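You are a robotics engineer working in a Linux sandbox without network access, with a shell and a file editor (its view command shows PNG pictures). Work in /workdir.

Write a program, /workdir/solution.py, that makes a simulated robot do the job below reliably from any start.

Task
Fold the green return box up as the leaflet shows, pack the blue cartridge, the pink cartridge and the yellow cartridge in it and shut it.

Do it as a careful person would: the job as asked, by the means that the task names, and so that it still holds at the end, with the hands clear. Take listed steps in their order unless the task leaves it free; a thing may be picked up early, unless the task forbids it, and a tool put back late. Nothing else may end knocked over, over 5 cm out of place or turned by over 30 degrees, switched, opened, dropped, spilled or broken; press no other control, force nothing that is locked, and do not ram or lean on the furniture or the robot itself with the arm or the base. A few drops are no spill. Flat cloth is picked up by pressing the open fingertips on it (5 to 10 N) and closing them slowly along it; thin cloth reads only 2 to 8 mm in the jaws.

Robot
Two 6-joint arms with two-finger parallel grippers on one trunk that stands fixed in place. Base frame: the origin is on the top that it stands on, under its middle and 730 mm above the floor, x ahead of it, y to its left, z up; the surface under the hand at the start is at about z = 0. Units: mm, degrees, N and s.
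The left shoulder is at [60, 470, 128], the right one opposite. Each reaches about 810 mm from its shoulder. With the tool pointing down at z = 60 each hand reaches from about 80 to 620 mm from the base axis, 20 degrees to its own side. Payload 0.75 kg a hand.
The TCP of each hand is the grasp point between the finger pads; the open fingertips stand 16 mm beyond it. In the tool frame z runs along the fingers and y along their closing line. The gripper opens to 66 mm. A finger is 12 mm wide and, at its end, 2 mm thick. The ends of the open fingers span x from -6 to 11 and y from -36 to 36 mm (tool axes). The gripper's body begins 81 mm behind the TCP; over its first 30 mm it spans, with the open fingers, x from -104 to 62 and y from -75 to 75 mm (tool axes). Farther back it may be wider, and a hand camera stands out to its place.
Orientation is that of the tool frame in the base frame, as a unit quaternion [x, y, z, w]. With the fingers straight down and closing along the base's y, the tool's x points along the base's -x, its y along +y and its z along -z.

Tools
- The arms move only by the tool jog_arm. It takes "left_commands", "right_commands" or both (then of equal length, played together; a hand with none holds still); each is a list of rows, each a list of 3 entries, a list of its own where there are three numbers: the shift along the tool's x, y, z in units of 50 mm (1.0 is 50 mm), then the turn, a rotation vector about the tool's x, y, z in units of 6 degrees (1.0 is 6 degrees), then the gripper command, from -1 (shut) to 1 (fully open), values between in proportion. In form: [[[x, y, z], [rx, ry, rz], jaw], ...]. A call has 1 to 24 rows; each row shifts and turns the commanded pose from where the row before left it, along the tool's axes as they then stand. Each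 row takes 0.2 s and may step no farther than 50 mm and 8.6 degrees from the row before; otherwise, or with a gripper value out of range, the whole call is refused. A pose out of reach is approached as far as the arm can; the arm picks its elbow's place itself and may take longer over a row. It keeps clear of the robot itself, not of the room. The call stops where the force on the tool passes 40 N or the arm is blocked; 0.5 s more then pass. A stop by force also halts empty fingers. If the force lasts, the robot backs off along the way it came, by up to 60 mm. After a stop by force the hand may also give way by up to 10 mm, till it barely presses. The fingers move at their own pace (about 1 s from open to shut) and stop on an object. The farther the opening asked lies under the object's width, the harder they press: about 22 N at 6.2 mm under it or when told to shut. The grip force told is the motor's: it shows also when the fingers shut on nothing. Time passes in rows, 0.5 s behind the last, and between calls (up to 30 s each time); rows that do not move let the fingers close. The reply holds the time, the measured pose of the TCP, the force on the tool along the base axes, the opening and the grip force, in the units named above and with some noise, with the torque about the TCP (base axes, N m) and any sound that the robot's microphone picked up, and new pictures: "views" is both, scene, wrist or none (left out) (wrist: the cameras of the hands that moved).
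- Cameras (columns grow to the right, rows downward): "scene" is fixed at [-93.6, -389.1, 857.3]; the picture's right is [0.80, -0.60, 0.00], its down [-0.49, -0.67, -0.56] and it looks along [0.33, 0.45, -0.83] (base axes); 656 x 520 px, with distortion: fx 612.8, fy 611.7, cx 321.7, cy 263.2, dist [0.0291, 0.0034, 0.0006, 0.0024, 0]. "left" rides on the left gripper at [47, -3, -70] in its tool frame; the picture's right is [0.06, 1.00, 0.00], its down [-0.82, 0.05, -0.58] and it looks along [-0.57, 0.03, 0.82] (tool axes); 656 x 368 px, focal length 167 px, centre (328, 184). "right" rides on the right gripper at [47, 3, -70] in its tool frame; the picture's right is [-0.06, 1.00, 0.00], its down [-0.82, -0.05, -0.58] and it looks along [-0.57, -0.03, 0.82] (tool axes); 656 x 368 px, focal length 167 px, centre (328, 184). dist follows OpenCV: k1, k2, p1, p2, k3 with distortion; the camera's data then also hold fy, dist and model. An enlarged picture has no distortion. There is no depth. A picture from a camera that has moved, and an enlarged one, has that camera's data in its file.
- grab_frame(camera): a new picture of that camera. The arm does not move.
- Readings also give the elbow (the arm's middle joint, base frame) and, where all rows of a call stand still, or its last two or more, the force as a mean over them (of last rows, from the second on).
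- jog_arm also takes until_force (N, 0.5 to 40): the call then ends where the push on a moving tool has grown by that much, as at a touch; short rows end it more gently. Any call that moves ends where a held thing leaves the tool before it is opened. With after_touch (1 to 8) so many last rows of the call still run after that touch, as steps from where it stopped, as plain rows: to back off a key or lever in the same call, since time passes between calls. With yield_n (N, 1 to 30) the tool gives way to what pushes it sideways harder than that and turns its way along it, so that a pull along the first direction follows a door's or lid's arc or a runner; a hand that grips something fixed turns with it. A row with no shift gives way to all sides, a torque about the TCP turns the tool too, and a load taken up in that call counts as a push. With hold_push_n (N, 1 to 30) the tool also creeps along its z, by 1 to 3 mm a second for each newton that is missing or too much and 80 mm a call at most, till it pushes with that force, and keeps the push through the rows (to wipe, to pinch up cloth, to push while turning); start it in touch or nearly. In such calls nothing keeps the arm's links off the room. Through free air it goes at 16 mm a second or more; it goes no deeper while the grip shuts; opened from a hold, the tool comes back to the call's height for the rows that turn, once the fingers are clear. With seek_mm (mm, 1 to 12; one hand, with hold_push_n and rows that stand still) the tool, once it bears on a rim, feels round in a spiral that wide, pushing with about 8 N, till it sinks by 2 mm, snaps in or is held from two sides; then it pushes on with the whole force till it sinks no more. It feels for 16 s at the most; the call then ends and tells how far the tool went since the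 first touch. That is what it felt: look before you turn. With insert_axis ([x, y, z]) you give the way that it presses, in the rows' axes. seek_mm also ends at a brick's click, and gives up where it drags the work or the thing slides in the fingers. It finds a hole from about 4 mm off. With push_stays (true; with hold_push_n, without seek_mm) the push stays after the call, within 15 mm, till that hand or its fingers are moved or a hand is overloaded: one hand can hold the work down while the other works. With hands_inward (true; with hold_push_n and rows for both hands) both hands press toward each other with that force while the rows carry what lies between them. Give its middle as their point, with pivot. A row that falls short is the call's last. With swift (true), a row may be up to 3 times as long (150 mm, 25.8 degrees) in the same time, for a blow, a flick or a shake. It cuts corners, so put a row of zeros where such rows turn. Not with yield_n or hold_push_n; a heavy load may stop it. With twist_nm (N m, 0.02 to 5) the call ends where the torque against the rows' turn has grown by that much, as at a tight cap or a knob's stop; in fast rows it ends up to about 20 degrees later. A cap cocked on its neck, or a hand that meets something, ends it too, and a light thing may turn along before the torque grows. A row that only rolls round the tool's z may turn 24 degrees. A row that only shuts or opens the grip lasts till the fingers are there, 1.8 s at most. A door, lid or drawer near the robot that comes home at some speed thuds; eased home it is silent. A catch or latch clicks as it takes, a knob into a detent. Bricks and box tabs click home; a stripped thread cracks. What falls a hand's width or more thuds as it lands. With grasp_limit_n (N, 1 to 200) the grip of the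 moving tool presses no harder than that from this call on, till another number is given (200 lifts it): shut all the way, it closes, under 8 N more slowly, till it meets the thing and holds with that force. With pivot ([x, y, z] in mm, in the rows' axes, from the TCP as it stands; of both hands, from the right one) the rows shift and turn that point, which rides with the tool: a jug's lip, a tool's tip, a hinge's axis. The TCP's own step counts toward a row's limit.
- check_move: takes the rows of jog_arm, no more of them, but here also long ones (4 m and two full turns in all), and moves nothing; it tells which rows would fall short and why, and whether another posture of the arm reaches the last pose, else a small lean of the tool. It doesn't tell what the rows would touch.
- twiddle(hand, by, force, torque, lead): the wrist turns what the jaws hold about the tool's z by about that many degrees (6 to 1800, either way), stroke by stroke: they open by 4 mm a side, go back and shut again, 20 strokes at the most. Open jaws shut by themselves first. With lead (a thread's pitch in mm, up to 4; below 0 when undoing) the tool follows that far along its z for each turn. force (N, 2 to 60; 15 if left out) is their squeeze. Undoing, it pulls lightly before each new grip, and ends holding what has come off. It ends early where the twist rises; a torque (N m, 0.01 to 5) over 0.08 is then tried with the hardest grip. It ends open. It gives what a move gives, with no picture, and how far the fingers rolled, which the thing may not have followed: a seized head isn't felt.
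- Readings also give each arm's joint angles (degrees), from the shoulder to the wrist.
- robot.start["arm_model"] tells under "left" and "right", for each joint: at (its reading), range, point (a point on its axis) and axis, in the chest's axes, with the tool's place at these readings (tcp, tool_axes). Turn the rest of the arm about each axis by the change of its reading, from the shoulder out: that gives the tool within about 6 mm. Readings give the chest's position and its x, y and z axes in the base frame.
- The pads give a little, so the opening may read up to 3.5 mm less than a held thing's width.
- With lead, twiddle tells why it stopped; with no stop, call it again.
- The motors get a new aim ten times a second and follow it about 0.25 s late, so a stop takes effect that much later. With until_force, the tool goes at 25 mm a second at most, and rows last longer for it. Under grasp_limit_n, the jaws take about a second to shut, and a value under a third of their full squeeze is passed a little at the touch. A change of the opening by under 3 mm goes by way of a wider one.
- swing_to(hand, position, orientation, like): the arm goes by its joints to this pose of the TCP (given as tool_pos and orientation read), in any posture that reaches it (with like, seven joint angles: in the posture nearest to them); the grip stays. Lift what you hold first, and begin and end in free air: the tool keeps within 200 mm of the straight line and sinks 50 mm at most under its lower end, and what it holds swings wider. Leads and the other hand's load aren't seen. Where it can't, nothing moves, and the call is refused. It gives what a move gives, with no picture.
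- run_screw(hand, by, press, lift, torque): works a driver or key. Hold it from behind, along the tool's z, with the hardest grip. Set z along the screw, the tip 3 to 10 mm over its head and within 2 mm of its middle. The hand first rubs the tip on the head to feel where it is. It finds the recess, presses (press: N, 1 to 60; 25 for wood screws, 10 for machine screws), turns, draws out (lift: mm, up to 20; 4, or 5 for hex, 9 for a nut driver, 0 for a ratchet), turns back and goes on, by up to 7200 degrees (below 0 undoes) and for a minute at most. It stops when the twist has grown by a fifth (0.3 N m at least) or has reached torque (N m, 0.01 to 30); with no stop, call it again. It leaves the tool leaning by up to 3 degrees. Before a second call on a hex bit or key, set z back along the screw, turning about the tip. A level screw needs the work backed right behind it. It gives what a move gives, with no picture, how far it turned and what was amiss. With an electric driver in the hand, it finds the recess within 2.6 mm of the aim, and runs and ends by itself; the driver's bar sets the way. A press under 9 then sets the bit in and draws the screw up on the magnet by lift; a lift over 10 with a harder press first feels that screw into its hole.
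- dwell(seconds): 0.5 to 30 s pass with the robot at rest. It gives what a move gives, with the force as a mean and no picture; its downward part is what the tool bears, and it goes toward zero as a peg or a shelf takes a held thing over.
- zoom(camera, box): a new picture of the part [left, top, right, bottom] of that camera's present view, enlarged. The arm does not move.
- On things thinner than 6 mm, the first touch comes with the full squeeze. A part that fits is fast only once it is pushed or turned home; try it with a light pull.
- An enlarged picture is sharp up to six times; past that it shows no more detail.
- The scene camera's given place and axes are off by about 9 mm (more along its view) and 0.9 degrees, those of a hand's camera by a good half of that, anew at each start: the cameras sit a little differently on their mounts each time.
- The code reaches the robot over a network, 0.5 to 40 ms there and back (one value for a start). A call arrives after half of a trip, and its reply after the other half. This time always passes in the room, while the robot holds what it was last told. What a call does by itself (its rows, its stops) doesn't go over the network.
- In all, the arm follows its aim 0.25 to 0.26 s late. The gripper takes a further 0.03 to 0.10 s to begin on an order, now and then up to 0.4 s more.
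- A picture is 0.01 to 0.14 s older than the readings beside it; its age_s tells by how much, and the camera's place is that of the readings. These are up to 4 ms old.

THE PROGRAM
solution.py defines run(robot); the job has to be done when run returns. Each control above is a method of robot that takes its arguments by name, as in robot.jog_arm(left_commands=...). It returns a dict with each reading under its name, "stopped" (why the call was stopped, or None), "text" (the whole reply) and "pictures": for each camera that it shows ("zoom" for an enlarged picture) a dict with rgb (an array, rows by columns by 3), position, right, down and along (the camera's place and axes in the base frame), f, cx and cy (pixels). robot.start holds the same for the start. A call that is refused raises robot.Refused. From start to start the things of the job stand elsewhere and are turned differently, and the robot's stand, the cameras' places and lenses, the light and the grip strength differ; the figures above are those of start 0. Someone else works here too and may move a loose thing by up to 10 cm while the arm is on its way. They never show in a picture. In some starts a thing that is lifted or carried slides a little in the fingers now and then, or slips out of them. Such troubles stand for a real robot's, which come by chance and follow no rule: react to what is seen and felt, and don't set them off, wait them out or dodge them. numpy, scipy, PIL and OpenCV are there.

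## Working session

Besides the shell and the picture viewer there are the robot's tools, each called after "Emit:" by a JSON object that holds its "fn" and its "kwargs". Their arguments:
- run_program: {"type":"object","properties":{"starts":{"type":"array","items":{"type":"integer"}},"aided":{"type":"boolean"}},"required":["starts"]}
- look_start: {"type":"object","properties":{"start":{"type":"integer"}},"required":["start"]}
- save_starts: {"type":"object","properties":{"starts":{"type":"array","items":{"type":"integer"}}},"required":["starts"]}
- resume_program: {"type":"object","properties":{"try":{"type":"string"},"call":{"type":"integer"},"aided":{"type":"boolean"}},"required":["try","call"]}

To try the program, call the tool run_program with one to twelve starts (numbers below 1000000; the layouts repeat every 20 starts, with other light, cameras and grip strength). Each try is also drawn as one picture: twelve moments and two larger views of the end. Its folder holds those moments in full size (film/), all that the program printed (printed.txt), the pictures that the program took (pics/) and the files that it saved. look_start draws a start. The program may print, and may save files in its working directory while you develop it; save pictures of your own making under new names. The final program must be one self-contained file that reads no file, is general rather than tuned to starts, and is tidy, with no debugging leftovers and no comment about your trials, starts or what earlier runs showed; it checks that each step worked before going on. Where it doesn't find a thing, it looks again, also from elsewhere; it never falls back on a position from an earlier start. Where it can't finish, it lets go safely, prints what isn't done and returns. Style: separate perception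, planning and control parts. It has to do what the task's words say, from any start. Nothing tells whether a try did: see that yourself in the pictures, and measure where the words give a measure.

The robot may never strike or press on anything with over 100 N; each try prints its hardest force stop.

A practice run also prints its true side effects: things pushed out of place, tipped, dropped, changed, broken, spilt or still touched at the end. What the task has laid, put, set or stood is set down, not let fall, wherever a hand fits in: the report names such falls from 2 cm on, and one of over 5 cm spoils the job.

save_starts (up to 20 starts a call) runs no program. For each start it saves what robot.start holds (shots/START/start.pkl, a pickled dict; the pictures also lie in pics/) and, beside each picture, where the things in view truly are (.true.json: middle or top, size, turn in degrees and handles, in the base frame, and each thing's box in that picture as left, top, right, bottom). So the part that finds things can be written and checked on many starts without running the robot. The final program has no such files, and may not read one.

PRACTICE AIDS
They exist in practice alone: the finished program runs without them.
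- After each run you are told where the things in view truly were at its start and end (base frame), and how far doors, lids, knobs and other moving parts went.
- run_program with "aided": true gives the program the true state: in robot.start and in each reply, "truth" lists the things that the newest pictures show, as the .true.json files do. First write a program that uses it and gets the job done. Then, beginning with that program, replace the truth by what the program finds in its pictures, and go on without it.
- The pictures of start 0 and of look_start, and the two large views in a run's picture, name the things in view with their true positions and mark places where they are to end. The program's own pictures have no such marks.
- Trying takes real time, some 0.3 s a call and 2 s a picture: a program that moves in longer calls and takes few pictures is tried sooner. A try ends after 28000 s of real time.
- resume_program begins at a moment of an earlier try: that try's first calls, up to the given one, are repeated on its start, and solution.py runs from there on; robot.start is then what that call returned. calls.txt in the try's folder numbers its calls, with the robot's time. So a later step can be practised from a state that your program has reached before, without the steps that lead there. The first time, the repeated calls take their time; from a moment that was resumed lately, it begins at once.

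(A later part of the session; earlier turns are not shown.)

Emit:
{"fn": "run_program", "kwargs": {"starts": [17], "aided": true}}

```text
start 17: the program ran to its end; ended at 0 s after 4 calls; force stops 0; side effects: none; picture: runs/002_start17/film.png
truly, at the start (base frame, mm): green return box middle [210.0, 177.0, 2.0], turned -2.0 degrees; blue cartridge middle [233.0, -133.0, 8.0], turned -77.0 degrees; green return box inside top [210.0, 178.0, 3.0], turned -2.0 degrees; pink cartridge middle [146.0, -84.0, 8.0], turned 35.0 degrees; yellow cartridge middle [438.0, -67.0, 8.0], turned -160.0 degrees; green return box right front ear middle [317.0, 85.0, 2.0], turned to -0.0 degrees (shut 90.0, open 0.0); green return box right side middle [320.0, 172.0, 2.0], turned to -0.0 degrees (shut 90.0, open 0.0); green return box front wall middle [206.0, 86.0, 2.0], turned to -0.0 degrees (shut 90.0, open 0.0); green return box right back ear middle [323.0, 260.0, 2.0], turned to 0.0 degrees (shut 90.0, open 0.0); green return box wall top middle [205.0, 53.0, 2.0], turned to -0.0 degrees (shut 90.0, open 0.0); green return box inner wall middle [204.0, 22.0, 2.0], turned to -0.0 degrees (shut 90.0, open 0.0); green return box back wall middle [213.0, 267.0, 2.0], turned to -0.0 degrees (shut 90.0, open 0.0); green return box right lid wing middle [314.0, 352.0, 2.0], turned to 0.0 degrees (shut 90.0, open 0.0); green return box left front ear middle [96.0, 93.0, 2.0], turned to -0.0 degrees (shut 90.0, open 0.0); green return box left side middle [99.0, 181.0, 2.0], turned to -0.0 degrees (shut 90.0, open 0.0); leaflet middle [608.0, 239.0, 133.0], turned -91.0 degrees
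truly, at the end (base frame, mm): green return box middle [210.0, 177.0, 2.0], turned -2.0 degrees; blue cartridge middle [233.0, -133.0, 8.0], turned -77.0 degrees; green return box inside top [210.0, 178.0, 3.0], turned -2.0 degrees; pink cartridge middle [146.0, -84.0, 8.0], turned 35.0 degrees; yellow cartridge middle [438.0, -67.0, 8.0], turned -160.0 degrees; green return box right front ear middle [317.0, 85.0, 2.0], turned to -0.0 degrees (shut 90.0, open 0.0); green return box right side middle [320.0, 172.0, 2.0], turned to -0.0 degrees (shut 90.0, open 0.0); green return box front wall middle [206.0, 86.0, 2.0], turned to -0.0 degrees (shut 90.0, open 0.0); green return box right back ear middle [323.0, 260.0, 2.0], turned to 0.0 degrees (shut 90.0, open 0.0); green return box wall top middle [205.0, 53.0, 2.0], turned to -0.0 degrees (shut 90.0, open 0.0); green return box inner wall middle [204.0, 22.0, 2.0], turned to -0.0 degrees (shut 90.0, open 0.0); green return box back wall middle [213.0, 267.0, 2.0], turned to -0.0 degrees (shut 90.0, open 0.0); green return box right lid wing middle [314.0, 352.0, 2.0], turned to 0.0 degrees (shut 90.0, open 0.0); green return box left front ear middle [96.0, 93.0, 2.0], turned to -0.0 degrees (shut 90.0, open 0.0); green return box left side middle [99.0, 181.0, 2.0], turned to -0.0 degrees (shut 90.0, open 0.0); leaflet middle [608.0, 239.0, 133.0], turned -91.0 degrees
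truly, parts that move: green return box right front ear turns from 90 (shut) to 0 (open) degrees: -0 at the start, -0 to -0 on the way, -0 at the end; green return box right side turns from 90 (shut) to 0 (open) degrees: -0 at the start, -0 to -0 on the way, -0 at the end; green return box front wall turns from 90 (shut) to 0 (open) degrees: -0 at the start, -0 to -0 on the way, -0 at the end; green return box right back ear turns from 90 (shut) to 0 (open) degrees: 0 at the start, 0 to 0 on the way, 0 at the end; green return box wall top turns from 90 (shut) to 0 (open) degrees: -0 at the start, -0 to -0 on the way, -0 at the end; green return box inner wall turns from 90 (shut) to 0 (open) degrees: -0 at the start, -0 to -0 on the way, -0 at the end; green return box back wall turns from 90 (shut) to 0 (open) degrees: -0 at the start, -0 to -0 on the way, -0 at the end; green return box right lid wing turns from 90 (shut) to 0 (open) degrees: 0 at the start, 0 to 0 on the way, 0 at the end
.0, 178.0, 3.0], 'size': [136.0, 86.0], 'yaw': -2.0}, {'name': 'pink cartridge', 'centre': [146.0, -84.0, 8.0], 'size': [66.0, 39.0, 16.0], 'yaw': 35.0, 'tilt': 0, 'foot_top_z': [0.0, 16.0]}, {'name': 'yellow cartridge', 'centre': [438.0, -67.0, 8.0], 'size': [66.0, 39.0, 16.0], 'yaw': -160.0, 'tilt': 0, 'foot_top_z': [0.0, 16.0]}, {'name': 'green return box right front ear', 'centre': [317.0, 85.0, 2.0], 'handles': [[312.0, 63.0, 2.0]], 'moves': 'turns', 'axis': [-1.0, 0.04, 0.0], 'pivot': [319.0, 114.0, 2.0], 'now': -0.0, 'shut_open': [90.0, 0.0]}, {'name': 'green return box right side', 'centre': [320.0, 172.0, 2.0], 'moves': 'turns', 'axis': [-0.04, -1.0, 0.0], 'pivot': [291.0, 174.0, 2.0], 'now': -0.0, 'shut_open': [90.0, 0.0]}, {'name': 'green return box front wall', 'centre':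 [206.0, 86.0, 2.0], 'moves': 'turns', 'axis': [-1.0, 0.04, 0.0], 'pivot': [207.0, 115.0, 2.0], 'now': -0.0, 'shut_open': [90.0, 0.0]}, {'name': 'green return box right back ear', 'centre': [323.0, 260.0, 2.0], 'handles': [[320.0, 283.0, 2.0]], 'moves': 'turns', 'axis': [1.0, -0.04, 0.0], 'pivot': [323.0, 231.0, 2.0], 'now': 0.0, 'shut_open': [90.0, 0.0]}, {'name': 'green return box wall top', 'centre': [205.0, 53.0, 2.0], 'moves': 'turns', 'axis': [-1.0, 0.04, 0.0], 'pivot': [205.0, 57.0, 2.0], 'now': -0.0, 'shut_open': [90.0, 0.0]}, {'name': 'green return box inner wall', 'centre': [204.0, 22.0, 2.0], 'handles': [[203.0, 1.0, 2.0]], 'moves': 'turns', 'axis': [-1.0, 0.04, 0.0], 'pivot': [205.0, 50.0, 2.0], 'now': -0.0, 'shut_open': [90.0, 0.0]}, {'name': 'green return box back wall', 'centre': [213.0, 267.0, 2.0], 'moves': 'turns', 'axis': [1.0, -0.04, 0.0], 'pivot': [212.0, 238.0, 2.0], 'now': -0.0, 'shut_open': [90.0, 0.0]}, {'name': 'green return box right lid wing', 'centre': [314.0, 352.0, 2.0], 'handles': [[336.0, 366.0, 2.0]], 'moves': 'turns', 'axis': [-0.04, -1.0, 0.0], 'pivot': [293.0, 350.0, 2.0], 'now': 0.0, 'shut_open': [90.0, 0.0]}, {'name': 'green return box left front ear', 'centre': [96.0, 93.0, 2.0], 'handles': [[106.0, 70.0, 2.0]], 'moves': 'turns', 'axis': [-1.0, 0.04, 0.0], 'pivot': [96.0, 123.0, 2.0], 'now': -0.0, 'shut_open': [90.0, 0.0]}, {'name': 'green return box left side', 'centre': [99.0, 181.0, 2.0], 'moves': 'turns', 'axis': [0.04, 1.0, 0.0], 'pivot': [128.0, 180.0, 2.0], 'now': -0.0, 'shut_open': [90.0, 0.0]}, {'name': 'leaflet', 'centre': [608.0, 239.0, 133.0], 'size': [420.0, 193.0, 265.0], 'yaw': -91.0, 'tilt': 0, 'foot_top_z': [0.0, 265.0]}]
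```

```bash
cd /workdir; ls -R runs/002_start17 | head -40; cat runs/002_start17/calls.txt; python3 -c "
from PIL import Image
import glob
fs=sorted(glob.glob('runs/002_start17/pics/*zoom*.png'))
ims=[Image.open(f) for f in fs]
print([i.size for i in ims])
W=max(i.size[0] for i in ims);H=max(i.size[1] for i in ims)
m=Image.new('RGB',(2*W,2*H))
for k,i in enumerate(ims): m.paste(i,((k%2)*W,(k//2)*H))
m.save('v/a.png')
"
```

```text
runs/002_start17:
calls.txt
film
film.png
pics
printed.txt
solution.py

runs/002_start17/film:
00_0s.png
01_0s.png
02_0s.png
03_0s.png
04_0s.png
05_0s.png
06_0s.png
07_0s.png
08_0s.png
09_0s.png
10_0s.png
11_0s.png

runs/002_start17/pics:
000_left.json
000_left.png
000_right.json
000_right.png
000_scene.json
000_scene.png
001_zoom.json
001_zoom.png
002_zoom.json
002_zoom.png
003_zoom.json
003_zoom.png
004_zoom.json
004_zoom.png
1 0.0 s zoom
2 0.0 s zoom
3 0.0 s zoom
4 0.1 s zoom
[(656, 521), (656, 521), (656, 521), (656, 521)]
```

View /workdir/v/a.png

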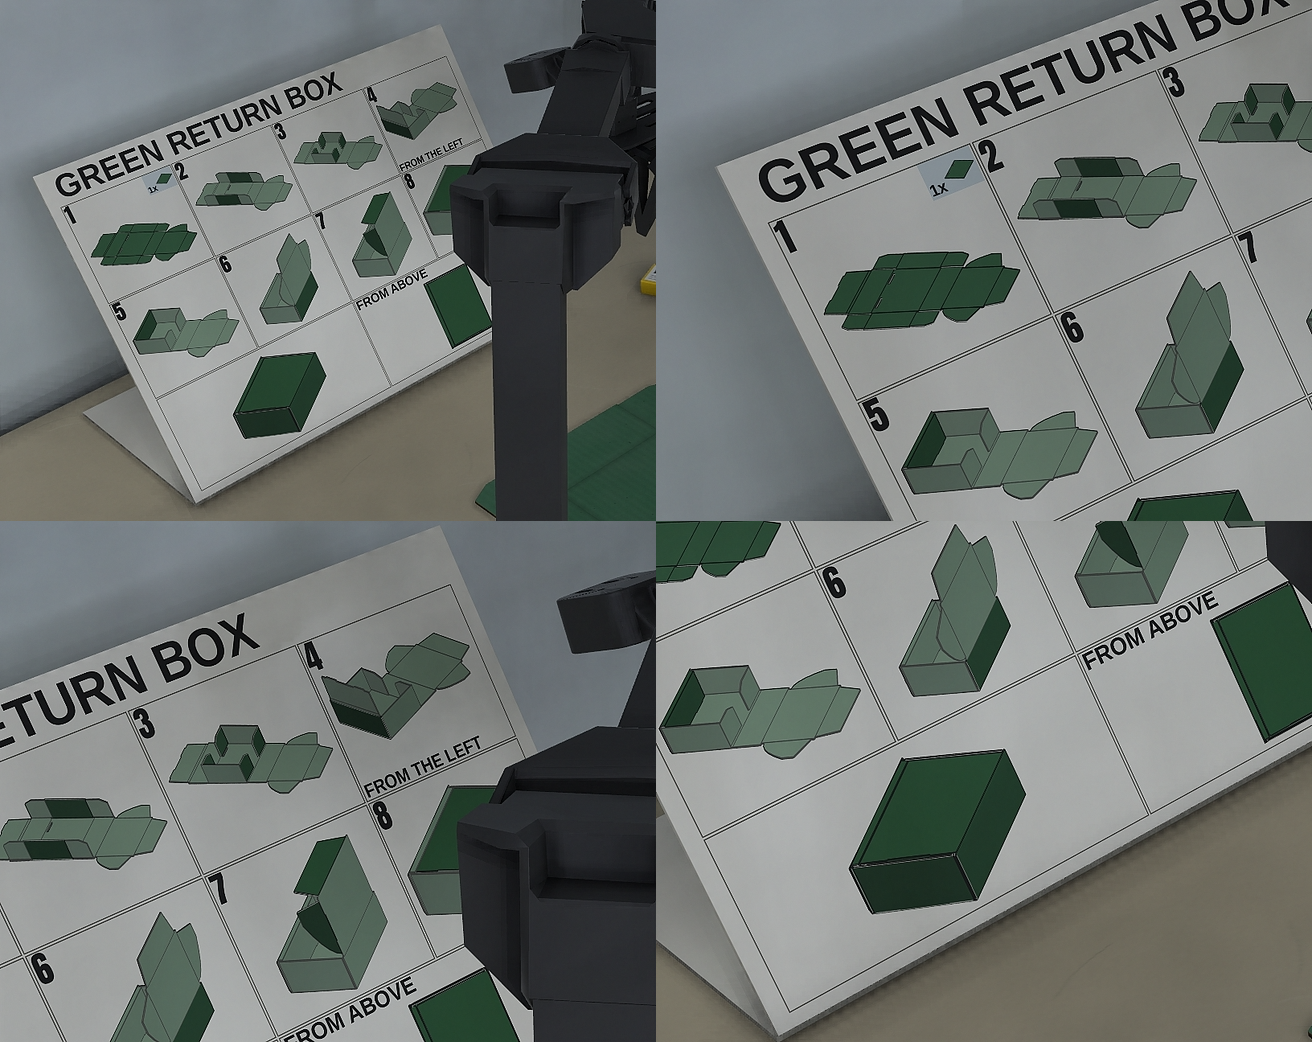

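```bash
cd /workdir; cat > solution.py <<'E'
import numpy as np
def run(robot):
    for b in [[465,35,535,105],[500,55,570,125],[530,85,600,155],[560,110,630,180],[440,85,510,155],[465,95,535,165],[485,125,555,195],[510,170,580,240],
              [210,150,450,360],[210,150,330,260],[300,170,420,280],[320,250,450,360],[230,240,350,350]]:
        robot.zoom(camera='scene',box=b)
E
```

```text
(no output)
```

Emit:
{"fn": "run_program", "kwargs": {"starts": [1]}}

```text
start 1: the program ran to its end; ended at 0 s after 13 calls; force stops 0; side effects: none; picture: runs/003_start1/film.png
truly, at the start (base frame, mm): green return box middle [263.0, 135.0, 2.0], turned 17.0 degrees; blue cartridge middle [178.0, -237.0, 8.0], turned 156.0 degrees; green return box inside top [263.0, 136.0, 3.0], turned 17.0 degrees; pink cartridge middle [350.0, -104.0, 8.0], turned 66.0 degrees; yellow cartridge middle [184.0, -110.0, 8.0], turned -118.0 degrees; green return box right front ear middle [395.0, 84.0, 2.0], turned to -0.0 degrees (shut 90.0, open 0.0); green return box right side middle [369.0, 168.0, 2.0], turned to -0.0 degrees (shut 90.0, open 0.0); green return box front wall middle [290.0, 48.0, 2.0], turned to -0.0 degrees (shut 90.0, open 0.0); green return box wall top middle [300.0, 17.0, 2.0], turned to -0.0 degrees (shut 90.0, open 0.0); green return box inner wall middle [309.0, -13.0, 2.0], turned to -0.0 degrees (shut 90.0, open 0.0); green return box right back ear middle [343.0, 251.0, 2.0], turned to 0.0 degrees (shut 90.0, open 0.0); green return box back wall middle [236.0, 221.0, 2.0], turned to -0.0 degrees (shut 90.0, open 0.0); green return box left front ear middle [184.0, 18.0, 2.0], turned to -0.0 degrees (shut 90.0, open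 0.0); green return box left side middle [158.0, 102.0, 2.0], turned to -0.0 degrees (shut 90.0, open 0.0); leaflet middle [605.0, 168.0, 133.0], turned -93.0 degrees; green return box left back ear middle [132.0, 185.0, 2.0], turned to 0.0 degrees (shut 90.0, open 0.0)
truly, at the end (base frame, mm): green return box middle [263.0, 135.0, 2.0], turned 17.0 degrees; blue cartridge middle [178.0, -237.0, 8.0], turned 156.0 degrees; green return box inside top [263.0, 136.0, 3.0], turned 17.0 degrees; pink cartridge middle [350.0, -104.0, 8.0], turned 66.0 degrees; yellow cartridge middle [184.0, -110.0, 8.0], turned -118.0 degrees; green return box right front ear middle [395.0, 84.0, 2.0], turned to -0.0 degrees (shut 90.0, open 0.0); green return box right side middle [369.0, 168.0, 2.0], turned to -0.0 degrees (shut 90.0, open 0.0); green return box front wall middle [290.0, 48.0, 2.0], turned to -0.0 degrees (shut 90.0, open 0.0); green return box wall top middle [300.0, 17.0, 2.0], turned to -0.0 degrees (shut 90.0, open 0.0); green return box inner wall middle [309.0, -13.0, 2.0], turned to -0.0 degrees (shut 90.0, open 0.0); green return box right back ear middle [343.0, 251.0, 2.0], turned to 0.0 degrees (shut 90.0, open 0.0); green return box back wall middle [236.0, 221.0, 2.0], turned to -0.0 degrees (shut 90.0, open 0.0); green return box left front ear middle [184.0, 18.0, 2.0], turned to -0.0 degrees (shut 90.0, open 0.0); green return box left side middle [158.0, 102.0, 2.0], turned to -0.0 degrees (shut 90.0, open 0.0); leaflet middle [605.0, 168.0, 133.0], turned -93.0 degrees; green return box left back ear middle [132.0, 185.0, 2.0], turned to 0.0 degrees (shut 90.0, open 0.0)
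truly, parts that move: green return box right front ear turns from 90 (shut) to 0 (open) degrees: -0 at the start, -0 to -0 on the way, -0 at the end; green return box right side turns from 90 (shut) to 0 (open) degrees: -0 at the start, -0 to -0 on the way, -0 at the end; green return box front wall turns from 90 (shut) to 0 (open) degrees: -0 at the start, -0 to -0 on the way, -0 at the end; green return box wall top turns from 90 (shut) to 0 (open) degrees: -0 at the start, -0 to -0 on the way, -0 at the end; green return box inner wall turns from 90 (shut) to 0 (open) degrees: -0 at the start, -0 to -0 on the way, -0 at the end; green return box right back ear turns from 90 (shut) to 0 (open) degrees: 0 at the start, 0 to 0 on the way, 0 at the end; green return box back wall turns from 90 (shut) to 0 (open) degrees: -0 at the start, -0 to -0 on the way, -0 at the end; green return box left front ear turns from 90 (shut) to 0 (open) degrees: -0 at the start, -0 to -0 on the way, -0 at the end
```

```bash
cd /workdir; cat > mos.py <<'E'
import sys,glob
from PIL import Image, ImageDraw
def mos(fs,out,cols=2,scale=1.0):
    ims=[Image.open(f).convert('RGB') for f in fs]
    ims=[i.resize((int(i.size[0]*scale),int(i.size[1]*scale)),Image.LANCZOS) for i in ims]
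    W=max(i.size[0] for i in ims);H=max(i.size[1] for i in ims)
    m=Image.new('RGB',(cols*W,((len(ims)+cols-1)//cols)*H))
    for k,i in enumerate(ims):
        ImageDraw.Draw(i).text((3,3),fs[k].split('/')[-1],fill=(255,255,0))
        m.paste(i,((k%cols)*W,(k//cols)*H))
    m.save(out)
if __name__=='__main__':
    mos(sys.argv[4:],sys.argv[1],int(sys.argv[2]),float(sys.argv[3]))
E
d=$(ls -d runs/* | tail -1); python3 mos.py v/a.png 3 0.9 $d/pics/00[1-8]_zoom.png;  python3 mos.py v/b.png 3 1 $d/pics/009_zoom.png $d/pics/01*_zoom.png
```

```text
(no output)
```

View /workdir/v/a.png

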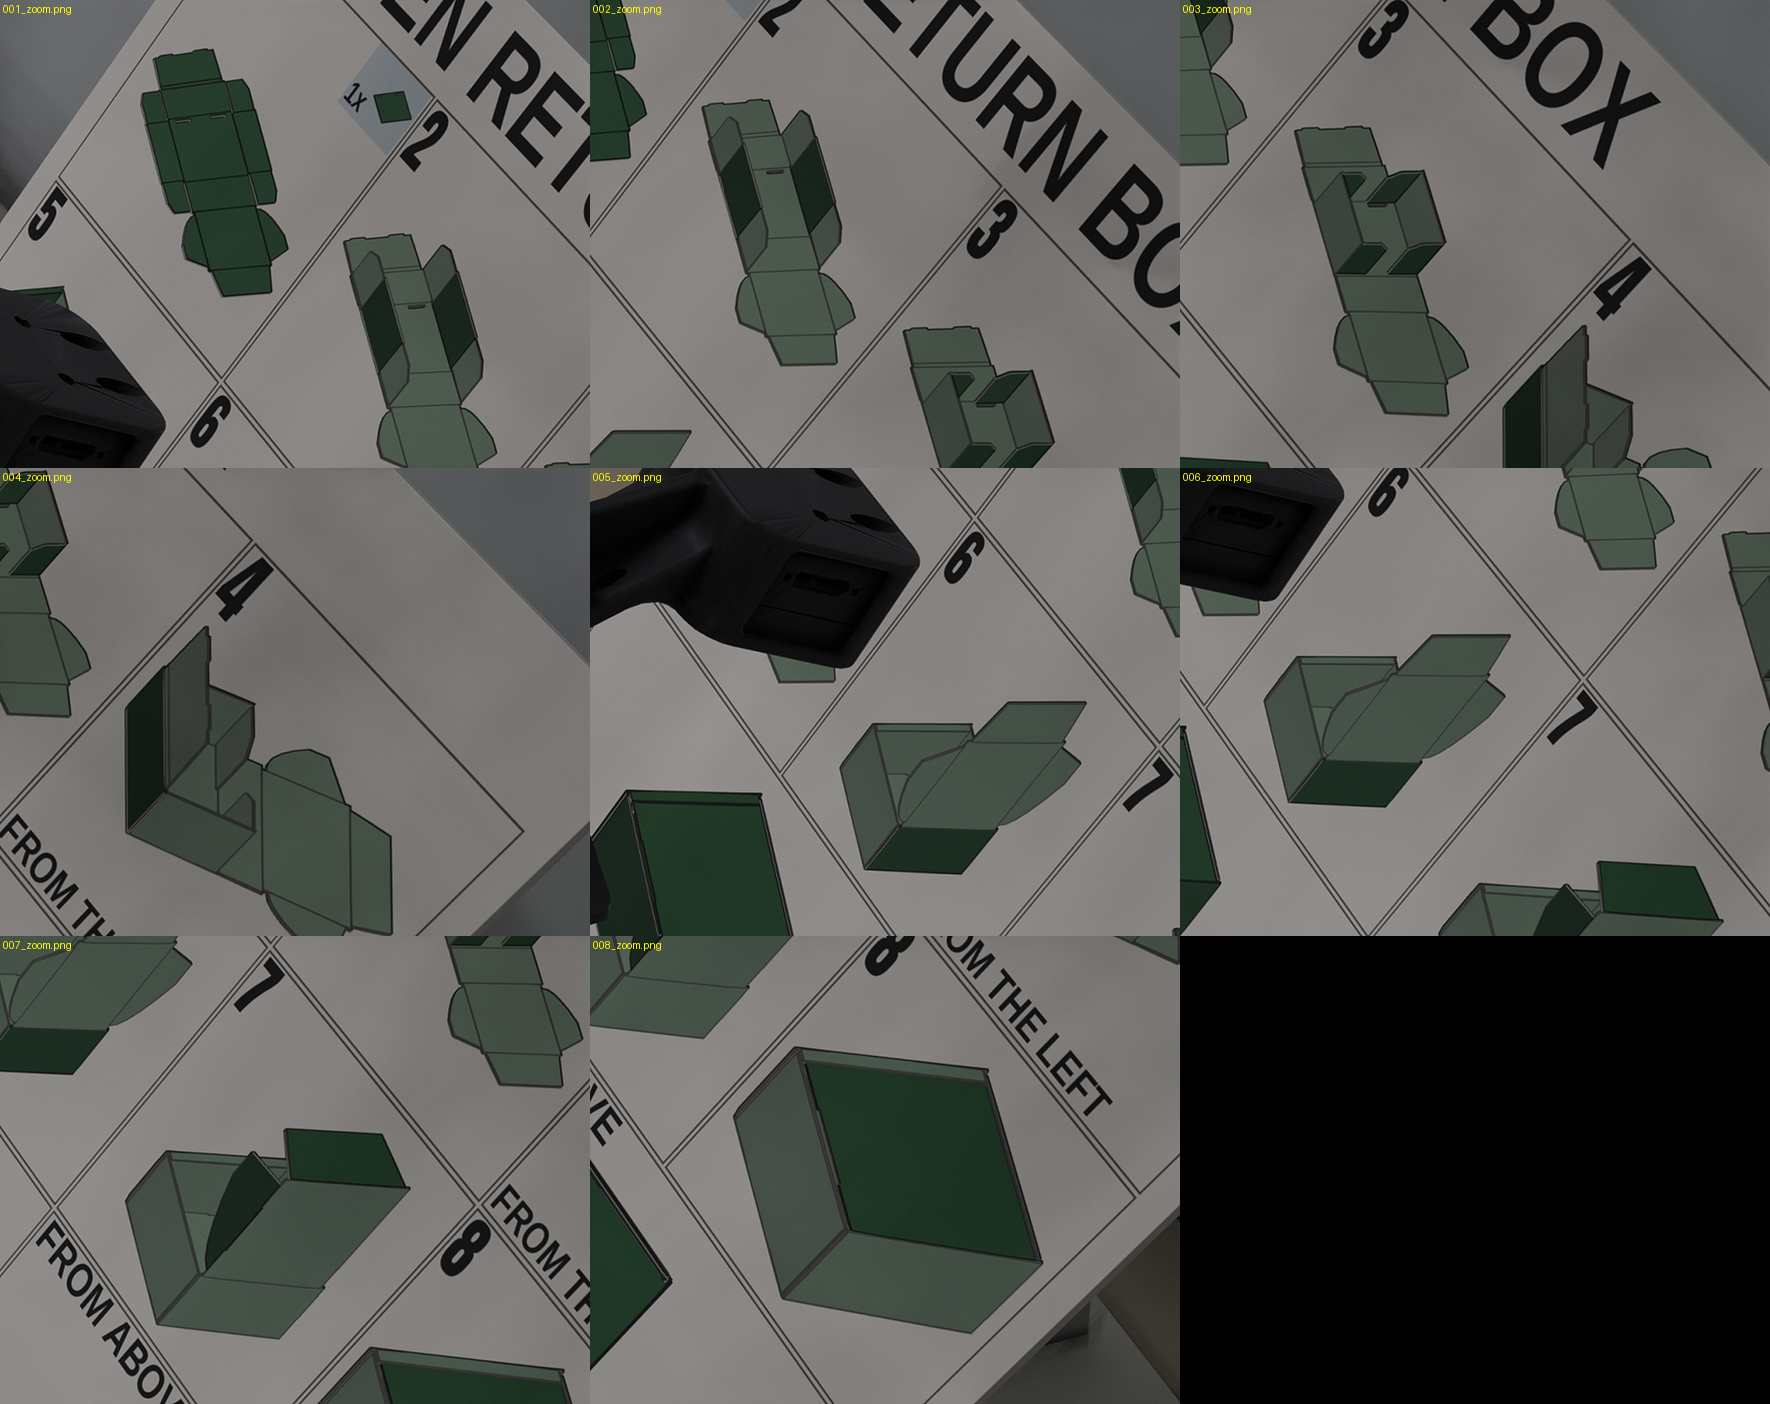

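View /workdir/v/b.png

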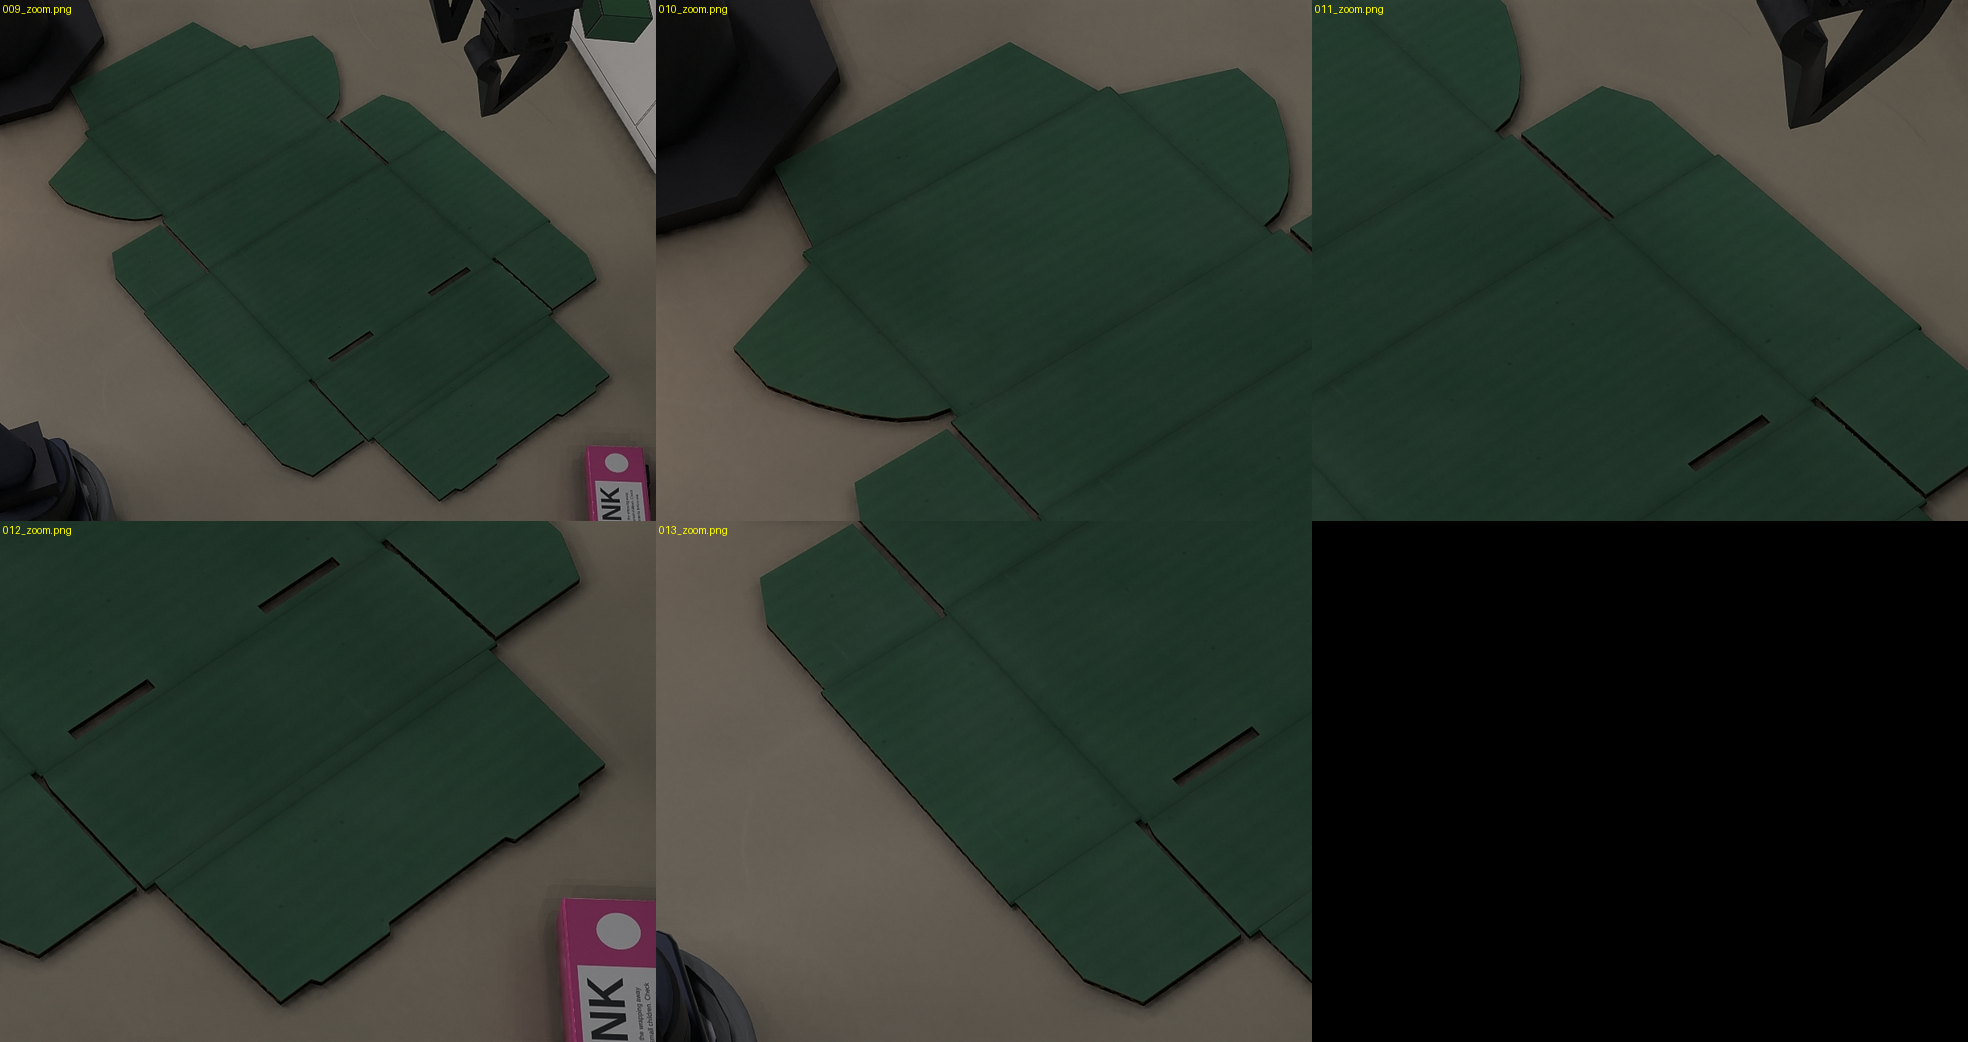

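```bash
cd /workdir; cat > geo.py <<'E'
import json,numpy as np,collections
acc=collections.defaultdict(list)
for s in range(20):
    d={}
    for c in ['left','right','scene']:
        for t in json.load(open(f'shots/{s}/pics/000_{c}.true.json'))['things']: d[t['name']]=t
    b=d['green return box']; c=np.array(b['centre']); a=np.radians(b['yaw'])
    # refine yaw
    num=[]
    for k,t in d.items():
        if k.endswith(('lid','back wall','lid flap')): v=np.array(t['centre'])-c; num.append((np.arctan2(-v[0],v[1]),np.hypot(*v[:2])))
        if k.endswith(('front wall','inner wall','wall top')): v=np.array(t['centre'])-c; num.append((np.arctan2(v[0],-v[1]),np.hypot(*v[:2])))
    a=sum(x*w*w for x,w in num)/sum(w*w for x,w in num)
    R=np.array([[np.cos(a),-np.sin(a),0],[np.sin(a),np.cos(a),0],[0,0,1]])
    if s==1: print('yaw1',np.degrees(a))
    for k,t in d.items():
        if k.startswith('green'):
            for f in ['centre','pivot','top']:
                if f in t: acc[k,f].append(R.T@(np.array(t[f])-c))
            if 'handles' in t: acc[k,'h'].append(R.T@(np.array(t['handles'][0])-c))
            if s in(6,4) and 'shut_open' in t: print(k,t['shut_open'],end='; ')
for k in sorted(acc): print(k,len(acc[k]),np.round(np.mean(acc[k],0),1),np.round(np.std(acc[k],0),1))
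E
python3 geo.py; cat runs/003_start1/pics/009_zoom.json; python3 - <<'E'
import json,numpy as np,cv2
d='/workdir/runs/003_start1/pics/'
S=3.0
def rect(n,z=3):
    c=json.load(open(d+n+'.json')); im=cv2.imread(d+n+'.png')
    a=np.radians(17.3);R=np.array([[np.cos(a),-np.sin(a),0],[np.sin(a),np.cos(a),0],[0,0,1]])
    u,v=np.meshgrid(np.arange(-200*S,300*S)/S,np.arange(-160*S,160*S)/S)
    P=np.stack([v,u,0*u+z],-1)@R.T+[263,135,0]-c['position']
    x=P@c['right']/(P@c['along'])*c['f']+c['cx'];y=P@c['down']/(P@c['along'])*c['f']+c['cy']
    return cv2.remap(im,x.astype('f4'),y.astype('f4'),cv2.INTER_CUBIC)
o=rect('009_zoom')
for n in ['010_zoom','011_zoom','012_zoom','013_zoom']:
    r=rect(n);m=cv2.erode((r.sum(2)>0).astype('u1'),np.ones((9,9)))>0;o[m]=r[m]
cv2.imwrite('/workdir/v/rect.png',o)
o=np.clip(o*2.0,0,255).astype('u1')
for u in range(-200,300,20):
    cv2.putText(o,str(u),(int((u+200)*S),12),0,0.4,(0,255,255));cv2.line(o,(int((u+200)*S),0),(int((u+200)*S),25),(0,255,255))
for v in range(-160,160,20):
    cv2.putText(o,str(v),(0,int((v+160)*S)),0,0.4,(0,255,255));cv2.line(o,(0,int((v+160)*S)),(40,int((v+160)*S)),(0,255,255))
cv2.imwrite('/workdir/v/a.png',o)
E
```

```text
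yaw1 17.32547144512374
green return box right back ear [90.0, 0.0]; green return box right lid wing [90.0, 0.0]; green return box back wall [90.0, 0.0]; green return box lid [90.0, 0.0]; green return box right side [90.0, 0.0]; green return box right front ear [90.0, 0.0]; green return box lid flap [90.0, 0.0]; green return box inner wall [90.0, 0.0]; green return box left lid wing [90.0, 0.0]; green return box left back ear [90.0, 0.0]; green return box lid flap [90.0, 0.0]; green return box right lid wing [90.0, 0.0]; green return box lid [90.0, 0.0]; green return box back wall [90.0, 0.0]; green return box left side [90.0, 0.0]; green return box left back ear [90.0, 0.0]; green return box front wall [90.0, 0.0]; green return box left front ear [90.0, 0.0]; green return box left lid wing [90.0, 0.0]; green return box right side [90.0, 0.0]; green return box wall top [90.0, 0.0]; ('green return box', 'centre') 20 [0. 0. 0.] [0. 0. 0.]
('green return box back wall', 'centre') 19 [-0.1 90.8  0. ] [0.4 0.5 0. ]
('green return box back wall', 'pivot') 19 [ 0.  61.7  0. ] [0.5 0.5 0. ]
('green return box front wall', 'centre') 18 [ -0.  -90.7   0. ] [0.3 0.5 0. ]
('green return box front wall', 'pivot') 18 [  0.1 -61.5   0. ] [0.4 0.4 0. ]
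('green return box inner wall', 'centre') 17 [-1.00e-01 -1.55e+02  0.00e+00] [0.3 0.5 0. ]
('green return box inner wall', 'h') 17 [-1.000e-01 -1.758e+02  0.000e+00] [0.3 0.4 0. ]
('green return box inner wall', 'pivot') 17 [   0.  -126.3    0. ] [0.3 0.5 0. ]
('green return box inside', 'top') 20 [-0.   1.7  1. ] [0.4 0.5 0. ]
('green return box left back ear', 'centre') 8 [-110.3   87.6    0. ] [0.5 0.5 0. ]
('green return box left back ear', 'h') 8 [-99.  110.2   0. ] [0.5 0.5 0. ]
('green return box left back ear', 'pivot') 8 [-111.2   58.2    0. ] [0.5 0.4 0. ]
('green return box left front ear', 'centre') 8 [-110.4  -87.7    0. ] [0.3 0.4 0. ]
('green return box left front ear', 'h') 8 [ -99.1 -110.3    0. ] [0.3 0.7 0. ]
('green return box left front ear', 'pivot') 8 [-111.1  -58.1    0. ] [0.4 0.5 0. ]
('green return box left lid wing', 'centre') 4 [-97.7 179.4   0. ] [0.2 0.3 0. ]
('green return box left lid wing', 'h') 4 [-118.8  193.9    0. ] [0.3 0.5 0. ]
('green return box left lid wing', 'pivot') 4 [-76.6 176.3   0. ] [0.4 0.3 0. ]
('green return box left side', 'centre') 12 [-1.106e+02 -1.000e-01  0.000e+00] [0.4 0.5 0. ]
('green return box left side', 'pivot') 12 [-81.4  -0.1   0. ] [0.4 0.4 0. ]
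('green return box lid', 'centre') 12 [-1.000e-01  1.765e+02  0.000e+00] [0.4 0.4 0. ]
('green return box lid', 'pivot') 12 [-1.000e-01  1.197e+02  0.000e+00] [0.5 0.4 0. ]
('green return box lid flap', 'centre') 7 [1.000e-01 2.571e+02 0.000e+00] [0.1 0.5 0. ]
('green return box lid flap', 'h') 7 [-1.000e-01  2.748e+02  0.000e+00] [0.2 0.5 0. ]
('green return box lid flap', 'pivot') 7 [1.000e-01 2.326e+02 0.000e+00] [0.2 0.5 0. ]
('green return box right back ear', 'centre') 19 [110.5  87.6   0. ] [0.5 0.4 0. ]
('green return box right back ear', 'h') 19 [106.2 110.1   0. ] [0.4 0.6 0. ]
('green return box right back ear', 'pivot') 19 [111.1  58.3   0. ] [0.4 0.5 0. ]
('green return box right front ear', 'centre') 18 [110.6 -87.4   0. ] [0.4 0.5 0. ]
('green return box right front ear', 'h') 18 [ 106.3 -110.2    0. ] [0.4 0.5 0. ]
('green return box right front ear', 'pivot') 18 [111.3 -58.2   0. ] [0.4 0.4 0. ]
('green return box right lid wing', 'centre') 15 [ 97.7 179.3   0. ] [0.4 0.4 0. ]
('green return box right lid wing', 'h') 15 [118.8 193.8   0. ] [0.5 0.4 0. ]
('green return box right lid wing', 'pivot') 15 [ 76.9 176.5   0. ] [0.3 0.4 0. ]
('green return box right side', 'centre') 19 [ 1.108e+02 -1.000e-01  0.000e+00] [0.4 0.4 0. ]
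('green return box right side', 'pivot') 19 [81.5 -0.   0. ] [0.4 0.5 0. ]
('green return box wall top', 'centre') 18 [  -0.  -123.1    0. ] [0.4 0.4 0. ]
('green return box wall top', 'pivot') 18 [   0.  -119.7    0. ] [0.3 0.4 0. ]
{"position": [16.6, -468.6, 823.1], "right": [0.9368, -0.3498, 0.0], "down": [-0.2783, -0.7453, -0.6059], "along": [0.212, 0.5676, -0.7955], "f": 1433.9, "cx": 307.8, "cy": 280.7, "age_s": 0.023}
```

View /workdir/v/a.png

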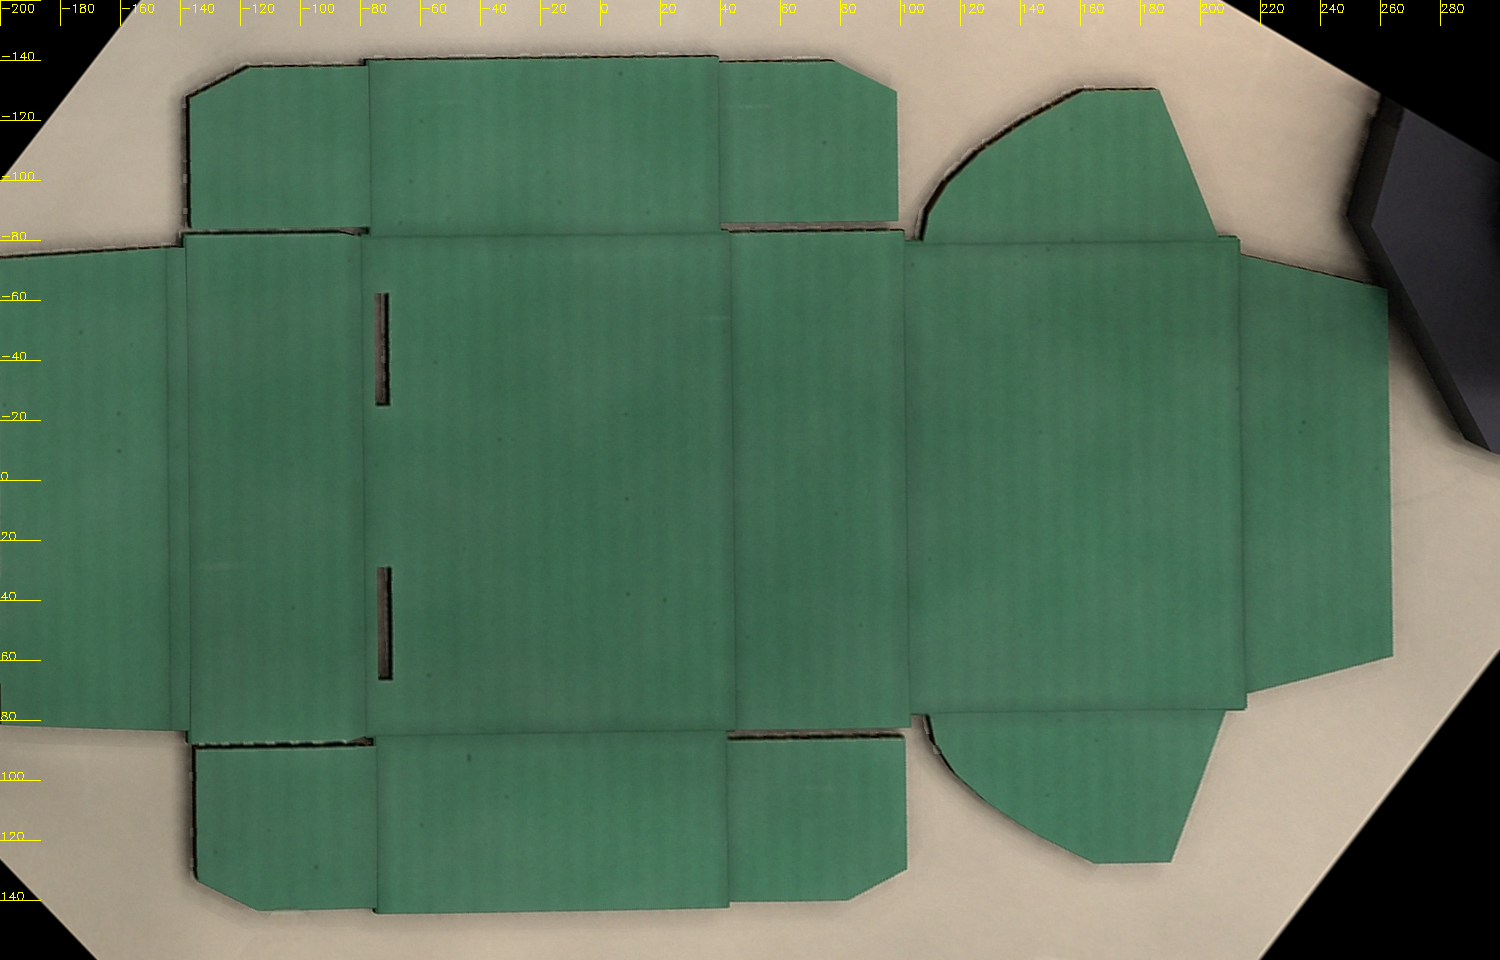

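```bash
cd /workdir
cat > lib0.py <<'E'
import numpy as np, pickle, time
from scipy.spatial.transform import Rotation as Rot
np.set_printoptions(precision=1,suppress=True,linewidth=200)
def meas(r,h):
    return np.array(r[h+'_tool_pos'],float), Rot.from_quat(r[h+'_orientation']).as_matrix()
def frame(z,y):
    z=np.array(z,float);z/=np.linalg.norm(z);y=np.array(y,float);y=y-z*(y@z);y/=np.linalg.norm(y)
    return np.stack([np.cross(y,z),y,z],1)
def rows_to(p0,R0,p1,R1,jaw,step=30,ang=7,n=None):
    rv=Rot.from_matrix(R0.T@R1).as_rotvec()
    n=n or max(1,int(np.ceil(max(np.linalg.norm(p1-p0)/step,np.degrees(np.linalg.norm(rv))/ang))))
    out=[]
    for i in range(n):
        R=R0@Rot.from_rotvec(rv*i/n).as_matrix()
        out.append([list(R.T@(p1-p0)/n/50),list(np.degrees(rv)/n/6),jaw])
    return out
E
cat lib0.py > solution.py; cat >> solution.py <<'E'
def run(robot):
    r=robot.start
    h='left'
    def show(tag):
        p,R=meas(r,h)
        print(tag,r['clock'],p,Rot.from_matrix(R@frame([0,0,-1],[0,1,0]).T).as_rotvec(degrees=True),r[h+'_contact_force'],r[h+'_gripper_width'],r['stopped'])
    show('start')
    for i in range(3):
        r=robot.jog_arm(left_commands=[[[0,0,0],[0,0,0],1]]);show('zero')
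    print(r['text']); print([k for k in r])
    for i in range(6):
        r=robot.jog_arm(left_commands=[[[0,0,0.04],[0,0,0],1]]);show('z+2')
    for i in range(6):
        r=robot.jog_arm(left_commands=[[[0,0,-0.04],[0,0,0],1]]);show('z-2')
    for i in range(4):
        r=robot.jog_arm(left_commands=[[[0.04,0,0],[0,0,0],1]]);show('x+2')
    for i in range(4):
        r=robot.jog_arm(left_commands=[[[0,0.04,0],[0,0,0],1]]);show('y+2')
    r=robot.jog_arm(left_commands=[[[0.5,0,0.5],[0,0,0],1]]*3,views='wrist');show('big')
    r=robot.dwell(seconds=2);show('dwell')
    r=robot.jog_arm(left_commands=[[[-0.5,0,-0.5],[0,0,0],1]]*3);show('bigback')
    r=robot.jog_arm(left_commands=[[[0.5,0,0.5],[0,0,0],1]]*3);show('big')
    r=robot.jog_arm(left_commands=[[[0,0,0.2],[0,0,0],-1]]*7,views='both');show('down')
    r=robot.jog_arm(left_commands=[[[0,0,0.1],[0,0,0],-1]]*15,until_force=5,views='both');show('touch')
    print(r['text'])
    for i in range(6):
        r=robot.jog_arm(left_commands=[[[0,0,0.04],[0,0,0],-1]]);show('z+2')
    for i in range(8):
        r=robot.jog_arm(left_commands=[[[0,0,-0.04],[0,0,0],-1]]);show('z-2')
    print(robot.check_move(left_commands=[[[0,-12,0],[0,0,0],-1]])['text'])
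E
```

```text
(no output)
```

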